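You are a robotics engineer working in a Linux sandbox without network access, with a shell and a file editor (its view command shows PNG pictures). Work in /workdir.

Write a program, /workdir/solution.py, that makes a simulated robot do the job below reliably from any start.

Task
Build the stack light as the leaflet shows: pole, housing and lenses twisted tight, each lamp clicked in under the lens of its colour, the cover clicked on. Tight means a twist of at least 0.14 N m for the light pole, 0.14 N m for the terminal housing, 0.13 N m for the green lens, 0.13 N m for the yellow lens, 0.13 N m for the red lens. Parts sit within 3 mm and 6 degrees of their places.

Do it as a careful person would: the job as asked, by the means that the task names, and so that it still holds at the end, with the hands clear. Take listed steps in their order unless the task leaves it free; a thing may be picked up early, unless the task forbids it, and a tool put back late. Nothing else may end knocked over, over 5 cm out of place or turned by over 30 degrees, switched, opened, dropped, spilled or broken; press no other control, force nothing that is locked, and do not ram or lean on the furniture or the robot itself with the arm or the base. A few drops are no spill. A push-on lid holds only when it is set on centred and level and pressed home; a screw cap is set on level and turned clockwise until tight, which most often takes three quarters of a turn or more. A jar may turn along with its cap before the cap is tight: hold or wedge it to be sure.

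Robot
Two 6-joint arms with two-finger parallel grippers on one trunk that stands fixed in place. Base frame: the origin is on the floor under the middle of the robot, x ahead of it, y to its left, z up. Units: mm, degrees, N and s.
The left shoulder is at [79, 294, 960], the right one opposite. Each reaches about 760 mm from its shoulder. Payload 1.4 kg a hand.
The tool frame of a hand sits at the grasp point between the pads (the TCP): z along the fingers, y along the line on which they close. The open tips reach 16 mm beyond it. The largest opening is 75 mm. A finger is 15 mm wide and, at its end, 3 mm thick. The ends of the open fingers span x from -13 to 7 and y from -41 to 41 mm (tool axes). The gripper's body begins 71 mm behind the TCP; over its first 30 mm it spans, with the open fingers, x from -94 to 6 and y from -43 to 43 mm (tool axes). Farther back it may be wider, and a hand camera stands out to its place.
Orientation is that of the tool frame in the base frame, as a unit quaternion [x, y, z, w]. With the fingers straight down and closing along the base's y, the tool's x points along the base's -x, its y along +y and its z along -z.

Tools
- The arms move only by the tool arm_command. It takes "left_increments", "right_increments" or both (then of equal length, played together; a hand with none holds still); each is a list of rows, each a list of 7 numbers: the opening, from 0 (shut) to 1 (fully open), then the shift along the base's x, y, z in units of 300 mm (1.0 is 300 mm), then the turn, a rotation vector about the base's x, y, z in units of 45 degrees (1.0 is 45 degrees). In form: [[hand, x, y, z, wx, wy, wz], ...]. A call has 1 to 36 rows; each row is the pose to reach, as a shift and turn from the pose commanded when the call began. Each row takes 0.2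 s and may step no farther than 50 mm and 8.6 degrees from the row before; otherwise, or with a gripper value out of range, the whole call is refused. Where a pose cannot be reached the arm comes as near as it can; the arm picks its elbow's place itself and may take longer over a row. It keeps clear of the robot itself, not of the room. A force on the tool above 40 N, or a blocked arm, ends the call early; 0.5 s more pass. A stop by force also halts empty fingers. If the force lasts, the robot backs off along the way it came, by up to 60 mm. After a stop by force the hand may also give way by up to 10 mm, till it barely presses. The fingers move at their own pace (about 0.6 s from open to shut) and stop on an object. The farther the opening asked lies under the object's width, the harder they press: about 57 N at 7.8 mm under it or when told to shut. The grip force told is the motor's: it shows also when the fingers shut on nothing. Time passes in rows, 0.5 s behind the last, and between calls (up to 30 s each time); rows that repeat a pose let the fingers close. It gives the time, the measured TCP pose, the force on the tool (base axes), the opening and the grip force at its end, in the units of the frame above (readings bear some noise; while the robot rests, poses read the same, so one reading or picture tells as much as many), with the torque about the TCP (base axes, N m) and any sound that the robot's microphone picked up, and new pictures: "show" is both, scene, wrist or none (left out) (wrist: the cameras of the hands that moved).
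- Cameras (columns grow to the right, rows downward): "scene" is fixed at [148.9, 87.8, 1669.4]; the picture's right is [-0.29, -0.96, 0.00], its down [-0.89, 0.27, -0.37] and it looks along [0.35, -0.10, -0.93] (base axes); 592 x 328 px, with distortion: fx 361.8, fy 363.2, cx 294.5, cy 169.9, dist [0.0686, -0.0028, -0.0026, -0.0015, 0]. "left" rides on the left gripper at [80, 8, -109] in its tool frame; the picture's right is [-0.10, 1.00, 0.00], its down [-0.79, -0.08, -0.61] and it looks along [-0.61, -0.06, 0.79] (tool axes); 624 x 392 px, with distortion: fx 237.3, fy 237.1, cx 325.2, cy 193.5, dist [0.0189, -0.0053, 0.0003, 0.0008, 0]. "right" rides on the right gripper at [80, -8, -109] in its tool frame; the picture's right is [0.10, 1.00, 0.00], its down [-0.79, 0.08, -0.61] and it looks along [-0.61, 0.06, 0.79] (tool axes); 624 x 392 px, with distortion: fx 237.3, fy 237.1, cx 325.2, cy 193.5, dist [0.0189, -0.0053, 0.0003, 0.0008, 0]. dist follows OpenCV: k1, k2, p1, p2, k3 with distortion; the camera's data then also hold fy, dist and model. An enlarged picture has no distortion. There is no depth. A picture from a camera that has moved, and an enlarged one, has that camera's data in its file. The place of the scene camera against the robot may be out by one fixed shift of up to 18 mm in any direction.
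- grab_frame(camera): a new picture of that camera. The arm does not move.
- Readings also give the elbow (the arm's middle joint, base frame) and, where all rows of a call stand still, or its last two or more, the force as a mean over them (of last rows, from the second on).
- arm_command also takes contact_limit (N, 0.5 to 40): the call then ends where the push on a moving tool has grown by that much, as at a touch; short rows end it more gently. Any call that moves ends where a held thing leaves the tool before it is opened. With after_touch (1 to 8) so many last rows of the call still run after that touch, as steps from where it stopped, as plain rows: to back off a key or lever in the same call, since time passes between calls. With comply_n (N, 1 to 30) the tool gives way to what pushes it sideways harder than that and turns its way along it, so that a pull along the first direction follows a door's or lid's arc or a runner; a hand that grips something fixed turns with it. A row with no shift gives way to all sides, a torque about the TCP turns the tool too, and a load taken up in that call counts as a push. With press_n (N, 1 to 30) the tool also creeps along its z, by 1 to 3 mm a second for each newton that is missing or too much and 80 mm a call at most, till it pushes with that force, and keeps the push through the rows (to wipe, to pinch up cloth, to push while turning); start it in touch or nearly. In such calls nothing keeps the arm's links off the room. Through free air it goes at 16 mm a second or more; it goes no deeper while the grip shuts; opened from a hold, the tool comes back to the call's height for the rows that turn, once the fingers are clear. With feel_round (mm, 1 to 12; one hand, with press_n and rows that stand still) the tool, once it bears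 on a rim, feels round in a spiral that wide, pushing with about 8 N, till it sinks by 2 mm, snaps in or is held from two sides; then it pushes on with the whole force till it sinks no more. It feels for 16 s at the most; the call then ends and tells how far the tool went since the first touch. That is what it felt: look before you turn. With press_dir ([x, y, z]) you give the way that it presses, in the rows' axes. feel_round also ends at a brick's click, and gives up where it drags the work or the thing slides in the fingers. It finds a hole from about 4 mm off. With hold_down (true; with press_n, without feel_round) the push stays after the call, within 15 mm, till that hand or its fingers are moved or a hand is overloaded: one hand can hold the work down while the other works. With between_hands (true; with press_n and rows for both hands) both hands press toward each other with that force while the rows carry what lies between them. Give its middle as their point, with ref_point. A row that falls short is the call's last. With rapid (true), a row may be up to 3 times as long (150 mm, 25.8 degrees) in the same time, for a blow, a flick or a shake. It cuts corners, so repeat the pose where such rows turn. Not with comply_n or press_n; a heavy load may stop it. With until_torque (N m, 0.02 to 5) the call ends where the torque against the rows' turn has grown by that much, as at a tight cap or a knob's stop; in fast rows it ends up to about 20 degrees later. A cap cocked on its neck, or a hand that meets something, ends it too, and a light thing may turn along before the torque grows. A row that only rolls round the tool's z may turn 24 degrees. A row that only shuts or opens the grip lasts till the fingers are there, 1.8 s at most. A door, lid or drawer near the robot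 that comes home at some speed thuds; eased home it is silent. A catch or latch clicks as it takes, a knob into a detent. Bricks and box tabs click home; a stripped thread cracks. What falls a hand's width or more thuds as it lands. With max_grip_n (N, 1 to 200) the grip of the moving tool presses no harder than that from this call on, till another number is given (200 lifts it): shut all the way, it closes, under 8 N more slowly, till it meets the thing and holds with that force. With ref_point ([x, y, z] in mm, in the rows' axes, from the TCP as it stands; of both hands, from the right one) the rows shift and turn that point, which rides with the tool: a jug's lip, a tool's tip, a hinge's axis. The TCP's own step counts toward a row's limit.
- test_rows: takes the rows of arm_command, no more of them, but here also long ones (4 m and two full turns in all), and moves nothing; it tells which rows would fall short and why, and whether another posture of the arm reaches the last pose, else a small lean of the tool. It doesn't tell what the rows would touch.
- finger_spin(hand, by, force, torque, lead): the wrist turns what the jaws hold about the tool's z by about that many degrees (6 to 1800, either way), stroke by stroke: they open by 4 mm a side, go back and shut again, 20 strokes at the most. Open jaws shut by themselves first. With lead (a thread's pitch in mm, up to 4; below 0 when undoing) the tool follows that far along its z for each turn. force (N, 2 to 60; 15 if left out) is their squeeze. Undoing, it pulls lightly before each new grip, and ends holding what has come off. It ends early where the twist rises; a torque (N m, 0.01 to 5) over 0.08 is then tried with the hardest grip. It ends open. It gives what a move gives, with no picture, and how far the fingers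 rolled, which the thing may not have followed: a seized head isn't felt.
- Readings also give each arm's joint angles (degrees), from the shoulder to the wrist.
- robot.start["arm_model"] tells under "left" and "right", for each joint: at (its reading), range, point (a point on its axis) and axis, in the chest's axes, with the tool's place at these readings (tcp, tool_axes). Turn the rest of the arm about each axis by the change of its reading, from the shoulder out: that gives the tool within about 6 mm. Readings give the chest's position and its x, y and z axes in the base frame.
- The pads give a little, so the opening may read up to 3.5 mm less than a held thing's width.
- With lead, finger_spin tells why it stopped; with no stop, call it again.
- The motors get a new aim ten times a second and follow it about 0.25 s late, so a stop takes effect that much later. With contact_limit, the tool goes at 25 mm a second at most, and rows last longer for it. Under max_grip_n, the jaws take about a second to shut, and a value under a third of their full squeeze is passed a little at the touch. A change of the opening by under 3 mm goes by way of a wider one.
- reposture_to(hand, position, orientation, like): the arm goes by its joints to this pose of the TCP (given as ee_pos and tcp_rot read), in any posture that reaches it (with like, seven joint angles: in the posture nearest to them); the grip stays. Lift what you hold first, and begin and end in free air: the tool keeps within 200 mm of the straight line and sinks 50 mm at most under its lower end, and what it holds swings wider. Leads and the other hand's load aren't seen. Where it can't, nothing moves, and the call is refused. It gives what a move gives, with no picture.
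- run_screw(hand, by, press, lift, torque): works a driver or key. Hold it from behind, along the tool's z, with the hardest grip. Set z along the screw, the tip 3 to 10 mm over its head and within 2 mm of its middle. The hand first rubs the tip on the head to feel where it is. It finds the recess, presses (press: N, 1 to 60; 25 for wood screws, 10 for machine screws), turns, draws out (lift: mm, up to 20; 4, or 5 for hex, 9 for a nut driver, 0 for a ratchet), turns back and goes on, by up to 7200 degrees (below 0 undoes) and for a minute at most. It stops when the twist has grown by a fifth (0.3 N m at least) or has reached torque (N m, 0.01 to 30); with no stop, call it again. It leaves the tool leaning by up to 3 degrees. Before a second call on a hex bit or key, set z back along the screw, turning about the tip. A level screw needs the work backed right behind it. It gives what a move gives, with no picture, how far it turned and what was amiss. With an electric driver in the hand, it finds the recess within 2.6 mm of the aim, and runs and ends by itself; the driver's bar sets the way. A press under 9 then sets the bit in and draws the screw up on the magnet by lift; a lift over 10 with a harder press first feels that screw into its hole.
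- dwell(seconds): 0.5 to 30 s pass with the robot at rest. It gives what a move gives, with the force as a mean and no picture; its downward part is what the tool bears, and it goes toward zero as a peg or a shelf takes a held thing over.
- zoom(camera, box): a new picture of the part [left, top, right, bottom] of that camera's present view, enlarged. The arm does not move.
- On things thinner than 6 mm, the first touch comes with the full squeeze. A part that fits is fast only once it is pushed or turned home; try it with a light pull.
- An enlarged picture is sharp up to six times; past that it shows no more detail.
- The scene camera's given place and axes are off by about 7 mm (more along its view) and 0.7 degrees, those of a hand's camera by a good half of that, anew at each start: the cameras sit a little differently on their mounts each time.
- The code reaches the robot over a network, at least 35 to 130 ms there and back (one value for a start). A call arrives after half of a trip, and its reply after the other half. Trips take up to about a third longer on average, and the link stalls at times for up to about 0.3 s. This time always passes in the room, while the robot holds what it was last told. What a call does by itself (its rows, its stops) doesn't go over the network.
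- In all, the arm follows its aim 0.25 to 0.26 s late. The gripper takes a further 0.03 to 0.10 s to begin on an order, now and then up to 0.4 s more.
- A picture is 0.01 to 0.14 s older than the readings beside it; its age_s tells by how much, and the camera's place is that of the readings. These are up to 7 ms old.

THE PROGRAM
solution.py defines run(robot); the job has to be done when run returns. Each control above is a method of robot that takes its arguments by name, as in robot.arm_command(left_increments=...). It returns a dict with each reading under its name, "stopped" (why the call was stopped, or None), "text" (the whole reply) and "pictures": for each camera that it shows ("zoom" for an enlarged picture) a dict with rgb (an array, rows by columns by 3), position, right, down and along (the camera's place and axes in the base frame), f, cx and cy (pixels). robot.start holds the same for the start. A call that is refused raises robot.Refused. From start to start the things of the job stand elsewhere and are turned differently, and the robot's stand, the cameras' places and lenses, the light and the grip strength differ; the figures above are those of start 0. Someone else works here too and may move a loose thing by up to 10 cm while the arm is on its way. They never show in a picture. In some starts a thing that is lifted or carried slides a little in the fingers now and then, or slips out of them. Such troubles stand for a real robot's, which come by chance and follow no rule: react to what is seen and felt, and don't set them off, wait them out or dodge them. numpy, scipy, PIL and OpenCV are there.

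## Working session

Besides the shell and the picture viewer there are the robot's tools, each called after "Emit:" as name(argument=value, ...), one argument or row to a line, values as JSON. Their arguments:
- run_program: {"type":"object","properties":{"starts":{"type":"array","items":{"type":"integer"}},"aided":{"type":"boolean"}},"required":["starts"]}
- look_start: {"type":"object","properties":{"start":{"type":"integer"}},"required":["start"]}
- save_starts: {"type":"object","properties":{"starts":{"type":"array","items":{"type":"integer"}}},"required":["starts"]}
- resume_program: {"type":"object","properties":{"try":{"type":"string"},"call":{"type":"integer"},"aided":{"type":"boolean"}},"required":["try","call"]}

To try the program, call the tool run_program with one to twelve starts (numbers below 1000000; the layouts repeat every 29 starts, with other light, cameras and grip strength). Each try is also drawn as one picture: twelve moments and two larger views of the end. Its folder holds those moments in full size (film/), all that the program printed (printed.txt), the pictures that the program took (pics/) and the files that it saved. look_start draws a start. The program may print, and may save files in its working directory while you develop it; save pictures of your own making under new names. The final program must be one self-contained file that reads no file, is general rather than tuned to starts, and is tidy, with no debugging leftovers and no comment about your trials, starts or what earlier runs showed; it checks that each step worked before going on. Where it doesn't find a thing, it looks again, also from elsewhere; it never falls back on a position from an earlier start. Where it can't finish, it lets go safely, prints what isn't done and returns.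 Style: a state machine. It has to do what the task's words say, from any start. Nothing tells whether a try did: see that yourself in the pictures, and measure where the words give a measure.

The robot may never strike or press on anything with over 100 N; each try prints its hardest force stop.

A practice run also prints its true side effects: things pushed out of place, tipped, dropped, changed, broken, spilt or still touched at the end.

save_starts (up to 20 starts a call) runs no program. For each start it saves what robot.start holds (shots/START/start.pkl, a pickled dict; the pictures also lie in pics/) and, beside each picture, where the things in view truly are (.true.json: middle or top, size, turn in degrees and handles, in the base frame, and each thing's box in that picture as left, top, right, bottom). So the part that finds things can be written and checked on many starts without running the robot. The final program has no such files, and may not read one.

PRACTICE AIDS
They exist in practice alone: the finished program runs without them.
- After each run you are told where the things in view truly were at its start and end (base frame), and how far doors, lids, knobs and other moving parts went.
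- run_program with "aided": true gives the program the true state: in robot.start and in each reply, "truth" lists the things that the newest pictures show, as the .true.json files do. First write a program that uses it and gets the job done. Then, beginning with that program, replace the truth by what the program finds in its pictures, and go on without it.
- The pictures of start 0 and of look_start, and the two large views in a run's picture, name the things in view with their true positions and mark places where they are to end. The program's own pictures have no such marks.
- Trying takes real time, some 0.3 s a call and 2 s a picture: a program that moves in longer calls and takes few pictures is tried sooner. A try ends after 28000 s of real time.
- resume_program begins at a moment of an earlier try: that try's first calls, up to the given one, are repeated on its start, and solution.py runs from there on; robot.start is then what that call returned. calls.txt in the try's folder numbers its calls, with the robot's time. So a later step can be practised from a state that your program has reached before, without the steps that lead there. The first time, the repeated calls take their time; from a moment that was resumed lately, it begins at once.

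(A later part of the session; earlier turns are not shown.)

```bash
cd /workdir && cat src/e_*.py src/f_*.py
```

```text
Sighting = namedtuple("Sighting", "score shot part pixel radius middle axis")


def best_claim(sightings, tolerance):
    """The strongest set of sightings of one part that agree within tolerance degrees, and its strength."""
    middles = np.array([each.middle for each in sightings])
    eyes = np.array([each.shot.arm.camera()[:3, 3] for each in sightings])
    best = [], 0
    for first in sightings:
        angles = np.degrees(np.linalg.norm(unit(first.middle - eyes) - unit(middles - eyes), axis=1)) / tolerance
        votes = sorted(((each.score * (1 - angle ** 2 / 2), each) for each, angle in zip(sightings, angles)
                        if each.part is first.part and each.axis is first.axis and angle < 1),
                       key=lambda vote: -vote[0])
        strength = sum(weight * 0.85 ** k for k, (weight, _) in enumerate(votes))
        if strength > best[1] and len({each.shot for _, each in votes}) > 1:
            best = [each for _, each in votes], strength
    return best


class Shot:
    """A picture from a hand's camera, with the arms as they stood when it was taken."""

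    def __init__(self, arm, picture):
        self.arm, self.other = copy.copy(arm), copy.copy(arm.rig.other(arm))
        self.view, self.sighted = View.of(picture, arm.gains), {}

    def scene(self, layout=None):
        """Both grippers and the parts of a layout, in the camera's frame."""
        back = inverse(self.arm.camera())
        return Scene([self.solid(part, *place) for part, place in (layout or {}).items()],
                     [apply(back @ arm.tool(), hull) for arm in (self.arm, self.other) for hull in hand_hulls(arm.opening)])

    def solid(self, part, base, axis):
        """A part at this place, in the camera's frame."""
        back = inverse(self.arm.camera())
        return part.profile, apply(back, base), back[:3, :3] @ axis

    def pixels(self, points):
        local = apply(inverse(self.arm.camera()), points)
        return self.view.pixels(np.maximum(local, [-np.inf, -np.inf, 1]))

    def ground(self, pixels, height):
        """Where the rays of pixels come down to a height over the table, and their depth there."""
        camera = self.arm.camera()
        rays = self.view.rays(pixels) @ camera[:3, :3].T
        depth = (TABLE_Z + height - camera[2, 3]) / np.minimum(rays[..., 2], -1e-3)
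        return camera[:3, 3] + rays * depth[..., None], depth

    def materials(self):
        materials = self.view.materials()
        materials[self.scene().mask(self.view) | ~self.view.contains(lattice((0, 0), self.view.size), 1)] = HIDDEN
        return materials

    def vacant(self, part, layout):
        """Whether the picture shows bare table where the part should be in sight."""
        pixels = np.argwhere(grown(Scene([self.solid(part, *layout[part])], []).mask(self.view), -3))[:, ::-1]
        rays = self.view.rays(pixels)
        if not self.view.contains(self.pixels(part.middle(*layout[part]))):
            return False
        clear = self.scene(layout).cast(rays)[0] >= hit_solid(*self.solid(part, *layout[part]), rays)[0]
        seen = self.materials[pixels[clear, 1], pixels[clear, 0]]
        return (seen == TABLE).sum() > 15 + 0.5 * (seen != HIDDEN).sum()

    def hollow(self, top, radius):
        """How many times darker a level face is just inside its far rim than on it, as the wall of a recess is."""
        away = heading(top - self.arm.camera()[:3, 3])
        spokes = np.array([level(away + angle) for angle in range(-45, 46, 3)])
        rings = top + spokes * np.reshape([radius - 2, radius - 6], (2, 1, 1))
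        rim, wall = np.median(sample(self.view.rgb, self.pixels(rings)).sum(2), axis=1) + 3
        return rim / wall

    def likeness(self, part, base, axis, reach):
        """How much the picture looks like the part standing free near this place, and the shift in pixels to there."""
        solid = self.solid(part, base, axis)
        rim = self.view.pixels(contours(*solid, 4)[0])
        if not self.view.contains(rim, -30).all():
            return 0, np.zeros(2)
        low, high = (rim.min(0) - 7).astype(int), (rim.max(0) + 8).astype(int)
        drawn = Scene([solid], []).cast(self.view.rays(lattice(low, high)))[1]
        seen = sample(self.materials, lattice(low - reach, high + reach), cv2.INTER_NEAREST)

        def share(zone, materials):
            hits = cv2.matchTemplate(np.float32(np.isin(seen, materials)), np.float32(zone), cv2.TM_CCORR)
            return np.clip(hits / max(zone.sum(), 1), 0, 1)

        inside = drawn != TABLE
        main = [material for material in (BLACK, STEEL, *TINTS.values()) if (drawn == material).sum() > 0.15 * inside.sum()]
        body = np.isin(drawn, main)
        score = (share(grown(inside, 6) & ~grown(inside, 2), [TABLE]) ** 0.7 * share(body & ~grown(body, -3), main)
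                 * (1 - share(grown(inside, 3) & ~grown(inside, 1), main + list(TINTS.values()))) ** 2)
        for material in main:
            score *= share(drawn == material, [material])
        return score.max(), np.array(np.unravel_index(score.argmax(), score.shape)[::-1]) - reach

    def blobs(self, part):
        """The pixels and radii of the patches that have about the part's colour and size."""
        shades = [part.profile[1, 2] if part.radius > 10 else part.profile[-1, 2]] + [BLACK] * int(part.radius > 20)
        thickness = inset(grown(grown(np.isin(self.materials, shades), 1), -1))
        rows, columns = np.nonzero((thickness > 1) & (thickness == cv2.dilate(thickness, np.ones((9, 9)))))
        peaks, thickness, found = np.c_[columns, rows], thickness[rows, columns], []
        radii = part.radius * self.view.focal / self.ground(peaks, part.height / 2)[1]
        for k in np.argsort(-thickness):
            if (0.3 < thickness[k] / radii[k] < 1.6 and radii[k] > part.radius * self.view.focal / 800
                    and all(apart(peaks[k], other) > 0.7 * radii[k] for other, _ in found)):
                found.append((peaks[k], radii[k]))
        return found

    def sightings(self, part, axes):
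        """Where the picture seems to show the part resting on the table with one of these axes."""
        found = []
        for (pixel, radius), axis in itertools.product(self.blobs(part), axes):
            for reach in (int(radius) + 4, 3):
                score, shift = self.likeness(part, *part.resting(self.ground(pixel, part.stature(axis))[0], axis), reach)
                pixel = pixel + shift
                if score < 0.12:
                    break
            else:
                found = [each for each in found if each.axis is not axis or apart(each.pixel, pixel) > radius / 2]
                found.append(Sighting(score, self, part, pixel, radius, self.ground(pixel, part.stature(axis))[0], axis))
        return found


def trace(*args): pass


class Rig:
    """The robot together with all that is known of it and of the parts."""

    def __init__(self, robot):
        self.robot, self.belief, self.parts = robot, Belief(), kit()
        self.arms = [Arm(self, hand) for hand in SIDE]

    def call(self, control, **arguments):
        reply = getattr(self.robot, control)(**arguments)
        if "left_ee_pos" in reply:
            for arm in self.arms:
                arm.read(reply)
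        return reply

    def regain(self, stopped):
        """Make the motors of both arms aim at where they stand, after a stop of one has left their aims unknown."""
        for arm in self.arms:
            arm.aim, arm.press = arm.q.copy(), min(arm.press, 0.0)
        for arm in (self.other(stopped), stopped):
            tool = arm.chain.forward(arm.aim)
            with contextlib.suppress(self.robot.Refused):
                self.call("reposture_to", hand=arm.hand, position=tool[:3, 3].tolist(),
                          orientation=Rotation.from_matrix(tool[:3, :3]).as_quat().tolist())

    def other(self, arm):
        return self.arms[arm is self.arms[0]]

    def nearest(self, point):
        """Both arms, first the one nearer to a point."""
        return sorted(self.arms, key=lambda arm: apart(arm.chain.base, point))

    def held(self, arm):
        return next((part for part in self.parts if part.found and part.holder is arm), None)

    def frame(self, holder):
        """The frame in which a holder keeps its part."""
        if holder is None:
            return np.eye(4)
        if isinstance(holder, Arm):
            return holder.tool()
        base, axis = self.place(holder)
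        return pose(rot(np.degrees([-axis[1], axis[0], 0])), base)

    def place(self, part):
        """The middle of a part's underside, and its axis."""
        frame, state = self.frame(part.holder), self.belief[part]
        return apply(frame, state[:3]), frame[:3, :3] @ unit(state[3:])

    def middle(self, part):
        return part.middle(*self.place(part))

    def seat(self, part):
        """The place that a part has when it is home on the light."""
        base, axis = self.place(part.under)
        return base + axis * (part.under.height - part.overlap), axis

    def gap(self, part):
        """How far a part is above its seat, and how far beside it."""
        seat, axis = self.seat(part)
        offset = self.place(part)[0] - seat
        return offset @ axis, np.linalg.norm(np.cross(offset, axis))

    def layout(self):
        """The places of the parts that are neither missing nor in a hand."""
        return {part: self.place(part) for part in self.parts if part.found and not isinstance(part.holder, Arm)}

    def put(self, part, holder, base, axis, spread, lean):
        """Believe the part to be here, within spread mm along the holder's axes and lean degrees."""
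        back = inverse(self.frame(holder))
        part.found, part.holder = True, holder
        self.belief.reset(part, np.r_[apply(back, base), back[:3, :3] @ axis], np.zeros(6))
        self.doubt(part, spread, lean)

    def doubt(self, part, spread, lean=0.0, slide=0.0):
        """Allow that the part has shifted, leant, or slid along its own axis."""
        self.belief.loosen(part, np.r_[spread, np.radians([lean] * 3)])
        self.belief.loosen(part, np.r_[self.belief[part][3:] * slide, 0, 0, 0][None])

    def drag(self, part, shift):
        """Believe a part on the table to have been dragged by about this shift."""
        self.belief[part][:2] += shift[:2]
        self.doubt(part, (1 - UP) * (3 + np.linalg.norm(shift) / 2))

    def rest(self, part, spot, axis, spread):
        """Believe the part to rest on the table within spread mm of a spot; if it lies, it may be turned a little."""
        self.put(part, None, *part.resting(spot, axis), [spread, spread, 0.05], 0.05)
        swivel = 0.2 * np.cross(UP, axis)
        self.belief.loosen(part, np.r_[-swivel * part.height / 2, swivel][None])

    def take(self, part, arm):
        """Believe the part to be in a hand, whose jaws have centred and squared it."""
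        tool = arm.tool()
        jaws, middle, axis = tool[:3, 1], self.middle(part), self.place(part)[1]
        axis = np.sign(axis @ jaws) * jaws if abs(axis @ jaws) > 0.5 else unit(axis - jaws * (axis @ jaws))
        middle -= jaws * (jaws @ (middle - tool[:3, 3]))
        self.put(part, arm, middle - axis * part.height / 2, axis, [0.4, 0.25, 0.4], 0.5)

    def lose(self, part):
        """Note that the part is gone from where it last was."""
        self.rest(part, self.middle(part), UP, 0)
        part.found = part.fast = part.sought = False

    def shoot(self, arm, points=None):
        """A new picture from a hand's camera, enlarged around some points if they are given."""
        if points is not None:
            whole = self.robot.start["pictures"][arm.hand]
            size = np.array(whole["rgb"].shape[1::-1])
            local = apply(inverse(arm.camera()), points)
            pixels = local[:, :2] / np.maximum(local[:, 2:], 1) * whole["f"] + [whole["cx"], whole["cy"]]
            half = size * max(((np.ptp(pixels, axis=0) + 16) / size).max(), 1 / 6) / 2
            if half[0] < 0.4 * size[0]:
                middle = np.clip((pixels.min(0) + pixels.max(0)) / 2, half, size - half)
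                corners = [int(round(v)) for v in np.r_[middle - half, middle + half]]
                return Shot(arm, self.call("zoom", camera=arm.hand, box=corners)["pictures"]["zoom"])
        return Shot(arm, self.call("grab_frame", camera=arm.hand)["pictures"][arm.hand])

    def balance(self, shots):
        """Find the gains that give the table one colour in both cameras, and apply them to these shots."""
        spots = box(range(350, 651, 20), range(-200, 201, 20), [TABLE_Z])
        for arm in self.arms:
            own, colours = [shot for shot in shots if shot.arm.hand == arm.hand], []
            for shot in own:
                pixels = shot.pixels(spots)
                free = shot.view.contains(pixels) & (shot.scene().cast(shot.view.rays(pixels))[1] == TABLE)
                colours += list(sample(shot.view.rgb, pixels[None])[0][free])
            colour = np.median(colours, axis=0)
            for _ in range(3):
                off = np.linalg.norm((tones(colours) - tones(colour)) * [0.3, 1, 1], axis=1)
                colour = np.mean(np.array(colours)[off <= np.median(off)], axis=0)
            arm.gains = COLOURS[TABLE] / colour
            for shot in own:
                shot.view = View(shot.view.rgb * arm.gains, shot.view.focal, shot.view.centre)

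    def locate(self, shots, axes, tolerance):
        """Find missing parts where several shots agree within tolerance degrees, learn from that and return them."""
        missing, accepted = [part for part in self.parts if not part.found], []
        for part, shot in itertools.product(missing, shots):
            if part not in shot.sighted:
                scene = shot.scene(self.layout())
                shot.sighted[part] = [each for each in shot.sightings(part, axes)
                                      if scene.cast(shot.view.rays(each.pixel))[1] == TABLE]
        while sightings := [each for part in missing if not part.found for shot in shots for each in shot.sighted[part]]:
            claim, strength = best_claim(sightings, tolerance)
            if strength < 0.6:
                break
            trace('claim', claim, strength, sightings, tolerance)
            self.rest(claim[0].part, claim[0].middle, claim[0].axis, 40)
            accepted += claim
            for used, part in itertools.product(claim, missing):
                used.shot.sighted[part] = [each for each in used.shot.sighted[part]
                                           if apart(each.pixel, used.pixel) > 1.2 * used.radius]
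        if accepted:
            self.belief.learn(lambda: np.ravel([each.shot.pixels(self.middle(each.part)) - each.pixel
                                                for each in accepted]) / 2)
            for shot in shots:
                shot.arm.unsettle(0.0)
                self.observe(shot)
                shot.arm.unsettle(0.0)
        return [part for part in missing if part.found]

    def refit(self, shot, part, guesses, spread):
        """Take the guess at a part's spot and axis that suits a picture best; the part is missing if none does."""
        before, trials = self.belief.saved(), []
        for spot, axis in guesses:
            self.rest(part, spot, axis, spread)
            trials.append((self.observe(shot).get(part, 0), self.belief.saved()))
            self.belief.restore(before)
        score, best = max(trials, key=lambda trial: trial[0])
        trace('refit', np.array([trial[0] for trial in trials]))
        if score > Fit.MATCH:
            self.belief.restore(best)
        else:
            self.lose(part)

    def identify(self, shot, part):
        """Tell from an enlarged picture how a part rests. The cover's outline is alike either way up."""
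        self.refit(shot, part, [(self.middle(part), axis) for axis in RESTS], 6)
        if part.found and part is self.parts[-1] and not lies(self.place(part)[1]):
            trace('hollow', shot.hollow(self.middle(part) + UP * part.height / 2, part.radius))
            flipped = shot.hollow(self.middle(part) + UP * part.height / 2, part.radius) > 1.5
            self.rest(part, self.middle(part), -UP if flipped else UP, 2)

    def observe(self, shot):
        """Fit the known parts to a picture and learn from it; returns how well each part in sight matched (0 to 1)."""
        parts, scene = [part for part in self.parts if part.found], shot.scene()
        for arm in self.arms:
            arm.unsettle(0.99)

        def state():
            back = inverse(shot.arm.camera())
            return np.ravel([(apply(back, base), back[:3, :3] @ axis) for base, axis in map(self.place, parts)])

        def outline(view):
            scene.solids = [(part.profile, *at) for part, at in zip(parts, state().reshape(-1, 2, 3))]
            found = {}
            for k, solid in enumerate(scene.solids):
                edges = scene.edges(view, solid)
                if len(edges) >= 10:
                    slopes, lever, axis = edges.slopes(), edges.points - solid[1], solid[2]
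                    found[k] = edges, np.c_[slopes, np.cross(np.cross(lever, slopes), axis)]
            return found

        scores = Fit(self.belief, state, outline).run(shot.view)
        trace('observe', shot, outline, parts, scores)
        return {parts[k]: score for k, score in scores.items()}

    def track(self, shot, part):
        """Observe a picture, and take the part to have slid or been pushed if it then matches clearly better."""
        before = self.belief.saved()
        scores = self.observe(shot)
        if scores.get(part, 1) < 0.8:
            plain = self.belief.saved()
            self.belief.restore(before)
            if part.holder is None:
                self.doubt(part, [12, 12, 0])
            else:
                self.doubt(part, [2, 0.3, 2], 3, 10)
            others = self.observe(shot)
            if others.get(part, 0) > max(scores[part] + 0.12, Fit.MATCH):
                trace('JUMP', part.name, scores[part], others[part], (self.belief.mean - before[0])[self.belief.slots[part]])
                return others
            self.belief.restore(plain)
        return scores

    def observe_fingers(self, shot):
        """Learn where the camera sits on the hand from the outline of the open fingers."""
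        arm = shot.arm

        def outline(view):
            points, tangents = [], []
            for side in (-1, 1):
                corners = apply(inverse(arm.mount()), (FINGER_OUTLINE + [0, arm.opening / 2, 0]) * [1, side, 1])
                for a, b in zip(corners, corners[1:]):
                    count = 2 + int(np.linalg.norm(view.pixels(b) - view.pixels(a)) / 2.5)
                    points += list(np.linspace(a, b, 2 * count + 1)[1::2])
                    tangents += [side * (b - a)] * count
            edges = Edges(view, np.array(points), np.array(tangents))
            return {0: (edges, -np.c_[edges.slopes(), np.radians(np.cross(edges.points, edges.slopes()))])}

        return Fit(self.belief, lambda: self.belief[arm.hand, "mount"].copy(), outline).run(shot.view).get(0, 0)


# ---------------------------------------------------------------- planning


class Space:
    """Where the table is bare, and how high the things stand that are no part of the kit."""
    CELL, LOW, HIGH = 5, np.array([-300, -900]), np.array([1000, 900])
    LEVELS = (0, 20, 40, 70, 110, 160, 220, 280)

    def __init__(self, rig, shots):
        self.cells = lattice(self.LOW, self.HIGH, self.CELL)
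        heights = self.carve(shots, rig.layout())
        self.margins = inset(heights == 0) * self.CELL
        table = self.hull(self.margins > 10)
        reach = np.min([apart(self.cells, arm.chain.base) for arm in rig.arms], axis=0)
        before_table = self.hull(table | (reach < 420)) & ~table
        self.heights = np.minimum(heights, np.where(before_table, 40, np.maximum(40, 1.5 * (reach - 270))))
        self.distances = [np.maximum(inset(self.heights <= height) - 0.5, 0) * self.CELL for height in self.LEVELS[:-1]]

    def carve(self, shots, layout):
        """For each cell, the lowest level through which the table was seen."""
        pictures = []
        for shot in shots:
            picture = np.where(shot.materials == HIDDEN, HIDDEN, OTHER).astype(np.uint8)
            picture[grown(shot.scene(layout).mask(shot.view), 2) & ~grown(picture == HIDDEN, 3)] = BLACK
            picture[grown(grown(shot.materials == TABLE, -2), 2)] = TABLE
            pictures.append(picture)
        heights = np.full(self.cells.shape[:2], self.LEVELS[-1])
        for height in self.LEVELS[-2::-1]:
            points = np.insert(self.cells, 2, TABLE_Z + height, axis=2)
            seen = np.array([sample(picture, shot.pixels(points), cv2.INTER_NEAREST) for shot, picture in zip(shots, pictures)])
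            free = (seen == TABLE).sum(0) + 0.5 * (seen == BLACK).sum(0) > (seen == OTHER).sum(0)
            free |= (seen == TABLE).any(0) & (height > 0)
            for part, (base, _) in layout.items():
                free |= apart(self.cells, base) < part.radius + 8
            heights[grown(grown(grown(free, -2), 3), -1)] = height
        return heights

    @staticmethod
    def hull(mask):
        mask = mask.astype(np.uint8)
        return cv2.fillConvexPoly(mask, cv2.convexHull(cv2.findNonZero(mask)), 1) > 0

    def read(self, grid, points):
        index = np.clip(np.round((points[..., :2] - self.LOW) / self.CELL).astype(int), 0, np.array(grid.shape[::-1]) - 1)
        return grid[index[..., 1], index[..., 0]]

    def distance(self, points):
        """How far points are from the nearest foreign thing."""
        return np.min([np.hypot(self.read(grid, points), np.maximum(points[..., 2] - TABLE_Z - top, 0))
                       for grid, top in zip(self.distances, self.LEVELS[1:])], axis=0)

    def spots(self, radius):
        """Places with this much bare table around them."""
        return np.insert(self.cells[::3, ::3][self.margins[::3, ::3] > radius], 2, TABLE_Z, axis=1).astype(float)
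```

```bash
cd /workdir && cat src/g_*.py
```

```text
# Balls (x, y, z, radius) that fill a finger and the rest of a hand in tool axes, and the links at the rest angles.
FINGER_BALLS = np.array([(4, 1, 13, 3), (-5, 1, 13, 3)] + [(x, 2, 2, 3.5) for x in (5, -5, -15)]
                        + [(x, 3, -12, 4) for x in (5, -10, -26)] + [(x, 6, -28, 7) for x in (2, -18, -38)]
                        + [(x, 11, -50, 12) for x in (-2, -22, -42, -62)])
HAND_BALLS = np.array([(x, y, -76, 17) for x in (-84, -58, -32, -5) for y in (-46, -16, 16, 46)]
                      + [(-47, 0, z, 33) for z in (-110, -140)]
                      + [(-90, 0, -100, 16), (81, 0, -120, 21), (50, 0, -123, 10), (20, 0, -123, 10)])
LINK_BALLS = {2: [(80, 0, 1224, 55)] + [(x, 0, 1284, 42) for x in (130, 180, 230, 280)],
              3: [(325, 0, 1284, 48), (399, 0, 1345, 45)], 4: [(399, 0, 1284, 38)]}
SHELF_EDGE, SHELF_TOP = 180, 865
MAST, MAST_RADIUS = (-45, 0), 55
CRUISE_Z = 1060  # clears all that stands on the table, the finished light included
STEEP = (48, 54, 59, -31, -36, -42)  # tilts of the tool that lie a quarter turn from one another
TILTS = (25, 33, 16, 41, 8, 0, -8, -16, 64) + STEEP
ENDWISE = ("top to the right", "top to the left")

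Grasp = namedtuple("Grasp", "arm yaw tilt slant width place postures")
Transfer = namedtuple("Transfer", "part pick drop place")
Stroke = namedtuple("Stroke", "arm tilt first last postures")


def grip_pose(part, place, yaw, tilt):
    """The tool pose that holds a part: an upright one at its grip height, a fallen one just beyond its middle."""
    (base, axis), sine = place, np.sin(np.radians(tilt))
    axes = attitude(yaw + lies(axis) * wrap(4 * (heading(axis) - yaw)) / 4, tilt)
    if axis[2] > 0.5:
        height = part.grip_height + max(tilt - 52, 0) * np.clip((part.height - 25) / 18, 0, 1.5)
        tip = base + UP * height + level(yaw) * min(part.height / 14, 3.5) * sine - axes[:, 0] * min(tilt / 8, 4)
    else:
        tip = np.maximum(part.middle(base, axis) + 5 * axes[:, 2], [-np.inf, -np.inf, TABLE_Z + 2.5 + 7 * abs(sine)])
    return pose(axes, tip - 15 * axes[:, 2])


def slant(axis, yaw, tilt):
    """How a grasp holds a part: by its ends, or so that the part is upright when the tool has the tilt returned."""
    if abs(axis @ level(yaw + 90)) > 0.5:
        return ENDWISE[int(axis @ level(yaw + 90) > 0)]
    return wrap(tilt + 90 * round(heading([axis[2], axis @ level(yaw)]) / 90))


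def rests(grasp):
    """The axes, as near upright as may be, with which a part can be set down from a grasp."""
    if grasp.slant in TILTS:
        return [UP]
    if grasp.slant in ENDWISE or wrap(grasp.slant + 90) in TILTS or wrap(grasp.slant - 90) in TILTS:
        return LYING
    return [-UP]


def polar_pose(arm, bearing, reach, z, yaw, tilt):
    """A tool pose relative to an arm's base; the yaw counts from the bearing."""
    return pose(attitude(bearing + yaw, tilt), arm.chain.base + level(bearing) * reach + UP * z)


def without(layout, *parts):
    return {part: place for part, place in layout.items() if part not in parts}


def cylinder_distance(points, base, axis, radius, height):
    along = (points - base) @ axis
    across = np.sqrt(np.maximum(np.square(points - base).sum(-1) - along ** 2, 0))
    return np.hypot(np.maximum(across - radius, 0), np.maximum(abs(along - height / 2) - height / 2, 0))


class Planner:
    """Chooses the building site, grasps, places to set things down, lookouts and the ways between them.

    The more attempts a part takes, the more it leaves to chance, so as not to make a failed choice over and over.
    """

    def __init__(self, rig, space):
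        self.rig, self.space, self.site = rig, space, None
        self.attempts, self.dice = 0, np.random.default_rng(0)

    def daring(self):
        return min(max(self.attempts - 2, 0), 6) / 2

    def chance(self, size=None):
        return self.daring() * self.dice.random(size)

    def balls(self, arm, postures, opening, load=None):
        """The centres of the balls that fill an arm and its load in each of some postures, and their radii."""
        frames, fingers = arm.stand() @ arm.chain.frames(np.array(postures)), FINGER_BALLS + [0, opening / 2, 0, 0]
        hand = [HAND_BALLS, fingers, fingers * [1, -1, 1, 1]]
        if load:
            base, axis = self.rig.belief[load].reshape(2, 3)
            hand.append(np.r_[base + axis * load.height / 2, np.hypot(load.radius, load.height / 2)])
        groups = [(frames[5] @ arm.chain.tool, np.vstack(hand))]
        groups += [(frames[link], np.add(balls, [0, arm.chain.base[1], 0, 0])) for link, balls in LINK_BALLS.items()]
        centres = [balls[:, :3] @ frame[:, :3, :3].swapaxes(1, 2) + frame[:, None, :3, 3] for frame, balls in groups]
        return np.concatenate(centres, axis=1), np.concatenate([balls[:, 3] for _, balls in groups])

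    def distance(self, points, layout, tips):
        """How far points are from the table, the robot's trunk and all things; fingertips may come closer."""
        gaps = [points[..., 2] - TABLE_Z + 10 * tips, self.space.distance(points) + 4 * self.daring() * tips,
                apart(points, MAST) - MAST_RADIUS,
                np.hypot(np.maximum(points[..., 0] - SHELF_EDGE, 0), np.maximum(points[..., 2] - SHELF_TOP, 0))]
        gaps += [cylinder_distance(points, arm.chain.base + UP * SHELF_TOP, UP, 75, 145) for arm in self.rig.arms]
        gaps += [cylinder_distance(points, *place, part.radius, part.height) for part, place in layout.items()]
        return np.min(gaps, axis=0)

    def clearance(self, arm, postures, layout, opening=FULL_OPENING, load=None, partner=None):
        """The free room around an arm in each of some postures; partner gives postures of the other arm."""
        centres, radii = self.balls(arm, postures, opening, load)
        gaps = self.distance(centres, layout, radii < 5)
        if partner is not None:
            others, sizes = self.balls(self.rig.other(arm), partner, FULL_OPENING)
            for each in others:
                gaps = np.minimum(gaps, (np.linalg.norm(centres[:, :, None] - each, axis=3) - sizes).min(2) - 32)
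        return (gaps - radii).min(1)

    def route(self, arm, goal):
        """The postures through which an arm gets safely to a goal posture; None if there is no way."""
        start, layout, partner = arm.posture(), self.rig.layout(), [self.rig.other(arm).posture()]
        ends = np.array([arm.tool(posture)[:3, 3] for posture in (start, goal)])
        bearings, reaches = [arm.bearing(end) for end in ends], np.clip(apart(ends, arm.chain.base), 300, 460)
        up, over, down = (arm.solve(polar_pose(arm, np.dot(bearings, mix), reaches @ mix, CRUISE_Z, 0, 38))
                          for mix in ([1, 0], [0.5, 0.5], [0, 1]))
        rise, sink = (arm.solve(shifted(arm.tool(posture), UP * 110)) for posture in (start, goal))
        best, best_slack = None, -np.inf
        for vias in ([], [sink], [rise], [rise, sink], [over], [up], [down], [up, sink], [rise, down], [up, down],
                     [rise, up, down], [up, down, sink], [rise, up, down, sink]):
            way = [start] + [via for via in vias if via is not None] + [goal]
            postures = np.vstack([np.linspace(a, b, 2 + int(abs(a - b).max() / 2.5)) for a, b in zip(way, way[1:])])
            room = self.clearance(arm, postures, layout, max(arm.opening, arm.grip), self.rig.held(arm), partner)
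            track = arm.chain.forward(postures)[:, :3, 3]
            wanted = np.min([room[k] - 3 + 0.2 * np.linalg.norm(track - track[k], axis=1) for k in (0, -1)], axis=0)
            slack = (room - np.clip(wanted, min(room[0], 3) - 3, 25)).min()
            if slack >= 0:
                return way[1:]
            if slack > best_slack and room.min() > min(room[0] - 3, 2):
                best, best_slack = way[1:], slack
        return best

    def grasp(self, arm, part, place, layout, wanted=None):
        """How an arm can come down on the part at a place, or set it there with a wanted slant; None if it cannot."""
        bearing, axis = arm.bearing(place[0]), place[1]
        turns = wrap(heading(axis) - bearing + np.arange(0, 360, 90)) if lies(axis) else range(-96, 97, 12)
        options = sorted((abs(tilt - 26) / 8 + abs(turn) / 25 + self.chance(), tilt, bearing + turn)
                         for tilt in TILTS for turn in turns if wanted in (None, slant(axis, bearing + turn, tilt)))
        best, best_merit = None, -np.inf
        for cost, tilt, yaw in options:
            if 11 - cost <= best_merit:
                break
            tool, postures = grip_pose(part, place, yaw, tilt), []
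            for lift in (0, HOVER / 2, HOVER):
                postures.append(arm.solve(shifted(tool, UP * lift), 2))
                if postures[-1] is None:
                    break
            else:
                endwise = slant(axis, yaw, tilt) in ENDWISE
                width = part.height if endwise else part.width
                room = self.clearance(arm, postures, without(layout, part), opening_for(width)).min()
                sight = np.linspace((tool @ arm.mount())[:3, 3], part.middle(*place), 20)
                hidden = any(cylinder_distance(sight, *at, other.radius, other.height).min() < 1
                             for other, at in without(layout, part).items())
                merit = min(room, 11) - cost - 6 * endwise - 2.5 * (hidden and wanted is None)
                if room > 3 and merit > best_merit:
                    best, best_merit = Grasp(arm, yaw, tilt, slant(axis, yaw, tilt), width, place, postures), merit
        return best

    def grasps(self, part, layout, wanted=None):
        found = [self.grasp(arm, part, layout[part], layout, wanted) for arm in self.rig.arms]
        return sorted(filter(None, found), key=lambda grasp: (grasp.slant in ENDWISE, abs(grasp.tilt - 26)))

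    def righting(self, part, layout):
        """The grasps in which a fallen part can be turned a quarter turn toward upright."""
        slants = STEEP if lies(layout[part][1]) else [wrap(tilt + 180) for tilt in STEEP]
        return [grasp for wanted in slants for grasp in self.grasps(part, layout, wanted)]

    def stroke(self, part, base, layout):
        """The widest clockwise turn that a hand can give a part of the light in one grip."""
        opening = opening_for(part.width)
        for tilt, arm in itertools.product((0, 8, 16, 24), self.rig.nearest(base)):
            bearing, postures = arm.bearing(base), {}
            for way in (1, -1):
                for turn in range(0, 106 * way, 15 * way):
                    posture = arm.solve(grip_pose(part, (base, UP), bearing + turn, tilt), 2.5)
                    if posture is None or self.clearance(arm, [posture], without(layout, part), opening)[0] < 6:
                        break
                    postures[bearing + turn] = posture
            if len(postures) > 6:
                return Stroke(arm, tilt, max(postures), min(postures), list(postures.values()))
        return None

    def lookouts(self, arm, target, layout, partner, rises, across=None):
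        """Postures from which an arm's camera sees a point, first those at right angles to a heading."""
        bearing = arm.bearing(target)
        options = sorted((distance / 100 + abs(rise - rises[0]) / 25 + abs(turn) / 60 + self.chance()
                          + (0 if across is None else 4 * (level(bearing + turn) @ level(across)) ** 2),
                          distance, rise, bearing + turn)
                         for distance in (250, 300, 360, 440, 540) for rise in rises for turn in range(-75, 76, 15))
        for _, distance, rise, yaw in options:
            eye = target + distance * (np.sin(np.radians(rise)) * UP - np.cos(np.radians(rise)) * level(yaw))
            axes = attitude(yaw, 56 - rise)
            tool = pose(axes, eye - axes @ arm.mount()[:3, 3])
            posture = arm.solve(tool, 3)
            if (posture is not None and apart(tool[:3, 3], arm.chain.base) > 225
                    and self.space.distance(np.linspace(eye, target, 20)[:-2]).min() > 10
                    and self.clearance(arm, [posture], layout, FULL_OPENING, self.rig.held(arm), partner)[0] > 22):
                yield posture

    def posts(self, worker, seat, layout, postures, across):
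        """Lookouts from which the other arm sees a seat from the side while the worker is in any of some postures."""
        return self.lookouts(self.rig.other(worker), seat + 10 * UP, layout, postures, (16, 26, 36, 6), across)

    def first_in_reach(self, arm, postures):
        return next((posture for posture in postures if self.route(arm, posture)), None)

    def seat(self, part):
        return self.site + UP * part.storey

    def future(self, part, layout):
        """The layout as it will be when the part's turn comes."""
        earlier = self.rig.parts[:self.rig.parts.index(part)]
        return {**layout, **{each: (self.seat(each), UP) for each in earlier}}

    def loose(self):
        return [part for part in self.rig.parts if part.found and part.holder is None and not part.fast]

    def direct(self, part, layout):
        """A transfer that takes the part to its seat in one grip, in sight of the other hand; None if there is none."""
        place = self.seat(part), UP
        for arm in self.rig.nearest(self.site):
            pick = self.grasp(arm, part, layout[part], layout)
            drop = pick and self.grasp(arm, part, place, layout, pick.slant)
            if drop and not part.under:
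                return Transfer(part, pick, drop, place)
            if drop and 0 <= drop.tilt < STEEP[0]:
                posts = self.posts(arm, place[0], without(layout, part), drop.postures, drop.yaw)
                if len(list(itertools.islice(posts, 3))) == 3:
                    return Transfer(part, pick, drop, None)
        return None

    def cut_off(self, part, layout):
        """Whether the light, grown to this part's turn, would itself bar the way to it."""
        return not self.grasps(part, self.future(part, {part: layout[part]}))

    def in_the_way(self, layout):
        foot = self.rig.parts[0]
        return [part for part in self.loose() if part is not foot
                and apart(layout[part][0], self.site) < foot.radius + part.radius + (54 if self.daring() > 2 else 18)]

    def workable(self):
        """What it costs to twist the lowest and the highest thread at the site; infinite if it can't be done."""
        threaded = [part for part in self.rig.parts if part.torque]
        strokes = [self.stroke(part, self.seat(part), {}) for part in (threaded[0], threaded[1], threaded[-1])]
        return sum(stroke.tilt / 5 + (210 + stroke.last - stroke.first) / 60 if stroke else np.inf for stroke in strokes)

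    def choose_site(self):
        """Pick the place for the foot: near one arm, in sight of the other, with little to clear away."""
        foot, layout = self.rig.parts[0], self.rig.layout()
        spots = np.vstack([layout[foot][0], self.space.spots(foot.radius + 12)])
        near, far = np.sort([apart(spots, arm.chain.base) for arm in self.rig.arms], axis=0)
        costs = (np.maximum(abs(near - 315) - 20, 0) / 25 + np.maximum(abs(far - 560) - 80, 0) / 60
                 + np.maximum(80 - self.space.read(self.space.margins, spots), 0) / 15)
        for part, (base, _) in without(layout, foot).items():
            costs += np.clip((110 + part.radius - apart(spots, base)) / 40, 0, 1.2)
        costs += self.chance(len(spots))
        costs[0] -= 1
        best, best_cost, tried = spots[0], np.inf, []
        for k in np.argsort(costs):
            if len(tried) < 30 and costs[k] < best_cost and all(apart(spots[k], other) > 25 for other in tried):
                self.site = spots[k]
                tried.append(self.site)
                cost = costs[k] + self.workable() + len(self.in_the_way(layout))
                if cost < best_cost:
                    cost += sum(self.cut_off(part, layout) for part in without(layout, foot))
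                if cost < best_cost:
                    best, best_cost = self.site, cost
        self.site = best

    def set_aside(self, part, layout, lanes=()):
        """A transfer of the part to a handier spot out of some grasps' lanes, or first of a part that hems it in."""
        picks = self.grasps(part, layout)
        if not picks:
            others = [each for each in self.loose() if each is not part]
            for lane in self.grasps(part, without(layout, *others)) if len(lanes) < 3 else []:
                for other in others:
                    if self.clearance(lane.arm, lane.postures, {other: layout[other]}, opening_for(lane.width)).min() <= 3:
                        transfer = self.set_aside(other, layout, lanes + (lane,))
                        if transfer:
                            return transfer
            return None
        return self.rehome(part, self.righting(part, layout), layout, lanes) or self.rehome(part, picks, layout, lanes)

    def free_spots(self, part, layout, lanes):
        """Spots for the part that are out of some grasps' lanes, the handiest first."""
        spots = self.space.spots(part.radius + 18)
        crowd = {**self.future(self.rig.parts[1], {}), **without(layout, part)}
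        gaps = np.min([cylinder_distance(spots + 10 * UP, *place, other.radius, other.height) for other, place in crowd.items()]
                      + [apart(spots, self.site) - (80 if part.under else 0)], axis=0) - part.radius
        reaches = np.array([apart(spots, arm.chain.base) for arm in self.rig.arms])
        costs = np.maximum(abs(reaches - 440) - 70, 0).sum(0) / 4 - np.minimum(gaps, 70) + 15 * self.chance(len(spots))
        tried = [layout[part][0]]
        for spot in spots[gaps > 20][np.argsort(costs[gaps > 20])]:
            if apart(spot, tried).min() > 28 and all(
                    self.clearance(lane.arm, lane.postures, {part: (spot, UP)}).min()
                    >= min(self.clearance(lane.arm, lane.postures, {}).min(), 15) for lane in lanes):
                tried.append(spot)
                yield spot

    def rehome(self, part, picks, layout, lanes=()):
        """A transfer of the part, in one of some grasps, to a place on the table from which it can best go on."""
        fallback = None
        for spot in self.free_spots(part, layout, lanes) if picks else []:
            for pick, place in ((pick, part.resting(spot, axis)) for pick in picks for axis in rests(pick)):
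                drop = self.grasp(pick.arm, part, place, layout, pick.slant)
                then = self.future(part, {**layout, part: place})
                if drop and (self.righting(part, then) or self.direct(part, then)):
                    return Transfer(part, pick, drop, place)
                if drop and not fallback and self.grasps(part, then):
                    fallback = Transfer(part, pick, drop, place)
        return fallback

    def next_transfer(self, part):
        """The next thing to carry so that the part gets to its seat; None if no way is found."""
        layout = self.rig.layout()
        first = self.in_the_way(layout) if not part.under or self.daring() > 2 else []
        for other in first + [each for each in self.loose() if each is not part and self.cut_off(each, layout)]:
            transfer = self.set_aside(other, layout)
            if transfer:
                return transfer
        return None if part.holder else self.direct(part, layout) or self.set_aside(part, layout)
```

```bash
cd /workdir && cat src/h_*.py
```

```text
# ----------------------------------------------------------------- the job

# Tool poses of the left arm as bearing, reach, height, yaw and tilt; the right arm mirrors them.
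PARK = (15, 280, CRUISE_Z, 0, 30)
SURVEY = [(-15, 320, 930, -60, 0), (-18, 380, 930, 0, 30), (-35, 430, 900, 10, 35), (-50, 300, 900, 0, -5),
          (-45, 330, 900, 70, 15), (0, 280, 950, 0, 10)]
HOME = 1.5  # a part that is home lies at most this far above its seat
TORQUE_MARGIN = 2  # how many times the asked twist the wrist must feel beyond its own friction


def station(arm, bearing, reach, z, yaw, tilt):
    side = SIDE[arm.hand]
    return arm.chain.solve(polar_pose(arm, side * bearing, reach, z, side * yaw, tilt))


class Skills:
    """The moves and looks that the states of the job are made of."""

    def __init__(self, robot):
        self.rig, self.planner = Rig(robot), None
        self.foot = self.rig.parts[0]
        self.torques = []  # felt while turning; the first ones, on the still loose pole, show the wrist's friction

    def travel(self, arm, goal):
        way = self.planner.route(arm, goal)
        if way is None:
            raise Setback("no free way was found")
        arm.run_through(way, 35 if self.rig.held(arm) else 44)

    def park(self, arm):
        if abs(arm.posture() - station(arm, *PARK)).max() > 3:
            self.travel(arm, station(arm, *PARK))

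    def approach(self, arm, postures):
        """Go to the last of some postures, with the other arm clear of them all."""
        other = self.rig.other(arm)
        if (self.planner.clearance(other, [other.posture()], {}, partner=postures)[0] < 15
                or not self.planner.route(arm, postures[-1])):
            self.park(other)
        self.travel(arm, postures[-1])

    def watch(self, part, worker, postures, across):
        """Post the other arm where it sees the part's seat while the worker is in any of some postures."""
        arm = self.rig.other(worker)
        posts = self.planner.posts(worker, self.rig.seat(part)[0], self.rig.layout(), postures, across)
        posture = self.planner.first_in_reach(arm, posts)
        if posture is None:
            raise Setback("no view of the light was found")
        self.travel(arm, posture)
        self.glance(arm, self.foot)
        self.check_kit()

    def glance(self, arm, part=None):
        """Take a wide picture, learn from it, and note the parts that are gone from their places."""
        rig, shot = self.rig, self.rig.shoot(arm)
        scores, layout = rig.track(shot, part), rig.layout()
        for each in layout:
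            if each.holder is None and scores.get(each, 1) < Fit.MATCH and shot.vacant(each, layout):
                if rig.parts[1].holder is each:
                    spots = rig.middle(each) + box(range(-80, 81, 40), range(-80, 81, 40), [0])
                    rig.refit(shot, each, [(spot, UP) for spot in spots], 12)
                    raise Setback("the light has been moved")
                rig.lose(each)
        return shot

    def close_up(self, arm, part, below=0):
        """An enlarged picture of a part and of so much under it."""
        base, axis = self.rig.place(part)
        spread = (-part.radius - 8 - below / 3, part.radius + 8 + below / 3)
        corners = box(spread, spread, (-below - part.height / 2, part.height / 2))
        return self.rig.shoot(arm, apply(pose(rot(lies(axis) * turn_between(UP, axis)), part.middle(base, axis)), corners))

    def examine(self, arm, part, below=0, hidden=0):
        """Look closely at a part; returns how well it matched, or hidden if it is out of sight."""
        return self.rig.track(self.close_up(arm, part, below), part).get(part, hidden)

    def vantages(self, point, rise):
        """For each arm that has one, the nearer first, a posture from which it looks down on a point."""
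        for arm in self.rig.nearest(point):
            partner = [station(self.rig.other(arm), *PARK)]
            lookouts = self.planner.lookouts(arm, point, self.rig.layout(), partner, (rise, rise + 8, rise - 8))
            posture = self.planner.first_in_reach(arm, lookouts)
            if posture is not None:
                yield arm, posture

    def identify(self, part):
        """Go and see how a part rests that has just been found."""
        for arm, posture in itertools.islice(self.vantages(self.rig.middle(part), 40), 1):
            self.approach(arm, [posture])
            self.rig.doubt(part, [5, 5, 0])
            self.rig.observe(self.rig.shoot(arm))
            self.rig.identify(self.close_up(arm, part, 25), part)

    def gauge(self, part):
        """Measure with both cameras how far a part is above its seat."""
        if max(self.examine(arm, part, 20 + self.rig.gap(part)[0]) for arm in self.rig.arms) < Fit.MATCH:
            raise Setback(f"the {part.name} is not seen at the light")
        trace('gauge', part, self.rig)
        return self.rig.gap(part)[0]

    def check_kit(self):
        for part in self.rig.parts:
            if not (part.found or part.sought):
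                raise Setback(f"the {part.name} is gone from its place")

    def clasp(self, arm, width):
        arm.set_grip(0)
        trace('clasp', arm.opening, width)
        if not -4 < arm.opening - width < 1:
            arm.set_grip(opening_for(width))
            raise Setback("the fingers missed the part")

    def offer(self, part, base, axis, gap):
        """The tool pose that has the held part gap mm above a place."""
        now, direction = self.rig.place(part)
        return shifted(turned(part.holder.tool(), turn_between(direction, axis), now), base + axis * gap - now)

    def swing(self, part, goal):
        """The turns of the shoulder and the wrist that take the underside of the held part to a nearby point."""
        arm, joints, change = part.holder, np.flatnonzero(SHOULDER + WRIST), np.zeros(6)
        for _ in range(3):
            base = apply(arm.tool(arm.posture() + change), self.rig.belief[part][:3])
            levers = np.radians(arm.chain.levers(arm.posture() + change, base))[joints]
            change[joints] += np.linalg.solve(levers.T, goal - base)
        return change

    def insert(self, part):
        """Lower the held part into its mate. Friction holds all joints but those in use, which keeps the aim exact."""
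        arm, rig = part.holder, self.rig
        lever = apart(rig.seat(part)[0], arm.chain.base)
        arm.settle(arm.need(self.offer(part, *rig.seat(part), part.overlap)) - SHOULDER * np.degrees(7 / lever), 2.5)
        for _ in range(4):
            self.gauge(part)
            seat, axis = rig.seat(part)
            change = self.swing(part, seat + axis * (part.overlap - 0.5))
            trace('trim', change)
            if np.linalg.norm(change * WRIST) < 0.16:
                break
            arm.settle(arm.posture() + change * WRIST, 0.4, WRIST)
        arm.run_through([arm.posture() + SHOULDER * (change + np.degrees(3.5 / lever))], 2)
        trace('entered', np.array(rig.gap(part)))
        arm.shake(arm.aim_for(arm.need(self.offer(part, *rig.seat(part), -1))), 0.1)
        arm.strain()
        rig.doubt(part, [0.3, 0, 0.3], 0.5)
        return self.gauge(part) < part.overlap - 1.5

    def release(self, part, rest=None):
        """Let go of the part: on the table, where it is to rest with this axis, or else on the light."""
        arm, rig = part.holder, self.rig
        if rest is None:
            seat, axis = rig.seat(part)
            rig.put(part, part.under, seat + axis * rig.gap(part)[0], axis, [0.3, 0.3, 1], 0.5)
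        else:
            rig.rest(part, rig.middle(part), rest, 2)
        arm.let_go()
        arm.withdraw()

    def turn(self, part, stroke, press):
        """Grip the part on the light, turn it through one stroke and let go; returns whether it resisted as if tight."""
        arm, rig = stroke.arm, self.rig

        def hold(yaw):
            return arm.need(grip_pose(part, rig.place(part), yaw, stroke.tilt))

        now = stroke.first + wrap(heading(arm.tool()[:3, 1]) - stroke.first + 15) - 105
        arm.run_through([hold(yaw) for yaw in np.linspace(now, stroke.first, 12)], 20)
        self.gauge(part)
        arm.settle(hold(stroke.first), 1.5)
        self.clasp(arm, part.width)
        arm.bear(press)
        start, middle = arm.tool(), rig.place(part)[0]
        for begin in range(0, round(stroke.first - stroke.last) - 29, 30):
            arm.follow([arm.need(turned(start, -UP * angle, middle)) for angle in np.linspace(begin, begin + 30, 5)])
            self.torques.append(-arm.torque @ arm.chain.forward(arm.q)[:3, 2])
            tight = self.torques[-1] - np.median(self.torques[:20]) > TORQUE_MARGIN * part.torque
            drift = apply(arm.tool() @ inverse(start), middle) - middle
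            if tight or np.linalg.norm(drift[:2]) > 9:
                break
        trace('turn', 0.0, np.array(self.torques[-1 - begin // 30:]), drift, arm.force)
        arm.let_go()
        rig.drag(self.foot, drift)
        rig.doubt(part, [0, 0, 1])
        return tight


class Job(Skills):
    """The state machine: each state does one step, checks it and returns the next state."""
    PATIENCE = 24  # how often the plan may be made anew for one part

    def __init__(self, robot):
        super().__init__(robot)
        self.part, self.transfer = self.foot, None

    def run(self, state):
        while state:
            trace('state', self, state)
            try:
                state = state()
            except (Setback, self.rig.robot.Refused) as setback:
                print(f"{state.__name__} ({self.part.name}): {setback}")
                state = {self.recover: self.plan, self.finish: None}.get(state, self.recover)

    def survey(self):
        """Look over the table with both hands' cameras, to find the parts, the free room and the arms' errors."""
        rig = self.rig
        shots = [Shot(arm, rig.robot.start["pictures"][arm.hand]) for arm in rig.arms]
        for arm in rig.arms:
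            arm.run_through([station(arm, *PARK)], 44)
        for arm in rig.arms:
            for view in SURVEY + [PARK]:
                arm.run_through([station(arm, *view)], 44)
                shots.append(rig.shoot(arm))
        rig.balance(shots)
        for shot in reversed(shots):
            rig.observe_fingers(shot)
        rig.locate(shots, [UP], 7)
        self.planner = Planner(rig, Space(rig, shots))
        return self.plan

    def plan(self):
        """Decide what comes next."""
        rig, planner = self.rig, self.planner
        part = next((part for part in rig.parts if not part.fast), None)
        if part is None:
            return self.finish
        planner.attempts = planner.attempts + 1 if part is self.part else 1
        self.part, loaded = part, any(rig.held(arm) for arm in rig.arms)
        if planner.attempts > self.PATIENCE:
            return self.put_back if loaded and planner.attempts < 2 * self.PATIENCE else self.finish
        if not all(each.found or each.sought for each in rig.parts):
            return self.search
        if loaded:
            return self.put_back
        if not part.found:
            return self.search
        return self.twist if part.holder else self.fetch

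    def fetch(self):
        """Work out what to carry where, to bring the next part to its place or to make room there."""
        rig, planner, part = self.rig, self.planner, self.part
        if self.foot.fast or rig.parts[1].holder:
            planner.site = rig.place(self.foot)[0]
        elif planner.site is None or planner.daring() > 2:
            planner.choose_site()
        if part is self.foot and apart(rig.place(part)[0], planner.site) < 15:
            part.fast = True
            return self.plan
        self.transfer = planner.next_transfer(part)
        if self.transfer is None:
            raise Setback("no hand can get at it")
        return self.pick

    def put_back(self):
        """Find a spot for a part that is still in a hand; if there is no better one, where it came from."""
        rig, (part, pick, *_) = self.rig, self.transfer
        self.transfer = (self.planner.rehome(part, [pick], {**rig.layout(), part: rig.place(part)})
                         or Transfer(part, pick, pick, pick.place))
        return self.set_down

    def search(self):
        """Look for the missing parts, first where they last were, then all over the table."""
        rig, shots = self.rig, []
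        missing = [part for part in rig.parts if not part.found]
        for arm, posture in self.search_postures([rig.middle(part) for part in missing if part in rig.belief.slots]):
            self.approach(arm, [posture])
            shots.append(self.glance(arm))
            for part in rig.locate(shots, RESTS, 3):
                self.identify(part)
            if all(part.found for part in rig.parts):
                return self.plan
        for part in missing:
            part.sought = True
        raise Setback("a part was not found")

    def search_postures(self, places):
        for rise, place in itertools.product((54, 36), places):
            yield from self.vantages(place, rise)
        for arm, (bearing, *view) in itertools.product(self.rig.arms, SURVEY):
            posture = station(arm, bearing + 8 * (self.planner.chance() - self.planner.chance()), *view)
            if self.planner.clearance(arm, [posture], self.rig.layout(), load=self.rig.held(arm))[0] > 20:
                yield arm, posture

    def pick(self):
        """Take a part from the table."""
        rig, part, (arm, yaw, tilt, _, width, _, postures) = self.rig, self.transfer.part, self.transfer.pick
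        expected = rig.middle(part)

        def hold(lift=0.0):
            return shifted(grip_pose(part, rig.place(part), yaw, tilt), UP * lift)

        self.park(rig.other(arm))
        arm.grip = opening_for(width)
        self.travel(arm, postures[-1])
        rig.doubt(part, [2, 2, 0])
        self.glance(arm, part)
        self.check_kit()
        depth = 2 * expected[2] - TABLE_Z - apply(hold(), [0, 0, 15])[2]
        for lift in (depth + 14, 0, 0, 0):
            if self.examine(arm, part, hidden=1) < Fit.MATCH / 2:
                rig.lose(part)
            self.check_kit()
            if apart(rig.middle(part), expected) > 10:
                raise Setback(f"the {part.name} has moved")
            trace('pickmiss', (arm.tool() - hold())[:3, 3])
            miss = np.linalg.norm((arm.tool() - hold())[:3, 3])
            if miss < 2.5:
                break
            if miss > 10:
                arm.move(hold(lift))
            arm.settle(arm.need(hold(lift)), 2 + lift / 4)
        self.clasp(arm, width)
        rig.take(part, arm)
        arm.withdraw(part.weight)
        if arm.opening < width - 5:
            raise Setback(f"the {part.name} slipped out of the fingers")
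        return self.set_down if self.transfer.place else self.set_on

    def carry(self):
        """Bring the held part over its destination, and see how it lies in the fingers there."""
        part, (arm, *_, postures) = self.transfer.part, self.transfer.drop
        self.approach(arm, postures)
        self.rig.doubt(part, [0.7, 0.1, 0.7], 1.5, 2)
        self.glance(arm, part)
        self.check_kit()
        self.examine(arm, part)
        trace('inhand', self.rig.belief[part])

    def set_down(self):
        """Set the held part down on a free spot of the table."""
        part, arm, place = self.transfer.part, self.transfer.drop.arm, self.transfer.place
        self.carry()
        arm.move(self.offer(part, *place, 10))
        self.glance(arm, part)
        arm.settle(arm.need(self.offer(part, *place, 8)), 3)
        arm.move(self.offer(part, *place, -3), 2)
        self.release(part, place[1])
        if self.examine(arm, part) < Fit.MATCH:
            self.rig.lose(part)
        elif self.planner.daring():
            self.identify(part)
        return self.plan

    def set_on(self):
        """Set the held part on the light, centred and level."""
        rig, part, (arm, yaw, *_, postures) = self.rig, self.part, self.transfer.drop
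        rig.doubt(self.foot, [2, 2, 0])
        self.carry()
        self.watch(part, arm, postures, yaw)
        for _ in range(4):
            arm.move(self.offer(part, *rig.seat(part), part.overlap + 12), 7)
            self.gauge(part)
            if self.insert(part):
                break
        else:
            raise Setback("it did not go onto its seat")
        if not part.torque:
            return self.press
        self.release(part)
        return self.twist

    def press(self):
        """Push a lamp or the cover until it has clicked home."""
        rig, part, arm = self.rig, self.part, self.part.holder
        for force in (8, 15, 22, 30):
            arm.push(force)
            rig.doubt(part, [0.5, 0, 0.5], 1)
            if self.gauge(part) < HOME:
                break
        else:
            raise Setback("it did not click")
        self.release(part)
        part.fast = self.gauge(part) < HOME
        return self.plan

    def twist(self):
        """Turn a threaded part clockwise, stroke by stroke, until it is down on its seat and tight."""
        rig, part = self.rig, self.part
        stroke = self.planner.stroke(part, rig.place(part)[0], rig.layout())
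        if stroke is None:
            return self.fetch
        arm, yaw = stroke.arm, (stroke.first + stroke.last) / 2
        postures = stroke.postures + [arm.need(arm.above(grip_pose(part, rig.place(part), yaw, stroke.tilt)))]
        arm.grip = opening_for(part.width)
        self.approach(arm, postures)
        self.watch(part, arm, postures, None)
        self.glance(arm, self.foot)
        self.gauge(part)
        arm.move(grip_pose(part, rig.place(part), yaw, stroke.tilt))
        tight = any(self.turn(part, stroke, press) for press in [6] * 5 + [8, 10, 12, 12])
        arm.withdraw()
        part.fast = self.gauge(part) < HOME and tight
        return self.plan

    def recover(self):
        """After a setback: note what the hands still hold, let go of all else, and draw them up."""
        rig = self.rig
        for arm in rig.arms:
            if rig.held(arm) and arm.opening < 5:
                rig.lose(rig.held(arm))
            part = rig.held(arm)
            if not part and arm.grip == 0:
                arm.let_go()
            if self.planner.clearance(arm, [arm.posture()], rig.layout(), arm.opening, part)[0] < 20:
                arm.withdraw(part.weight if part else 0)
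        if self.planner.daring():
            self.park(rig.arms[self.planner.attempts % 2])
        return self.plan

    def finish(self):
        """Tell what isn't done, and draw both hands clear."""
        missing = [part.name for part in self.rig.parts if not part.fast]
        print("Not done: " + ", ".join(missing) if missing else "The stack light is built.")
        for arm in self.rig.arms * 2:
            with contextlib.suppress(Setback):
                self.park(arm)


def run(robot):
    job = Job(robot)
    job.run(job.survey)
```

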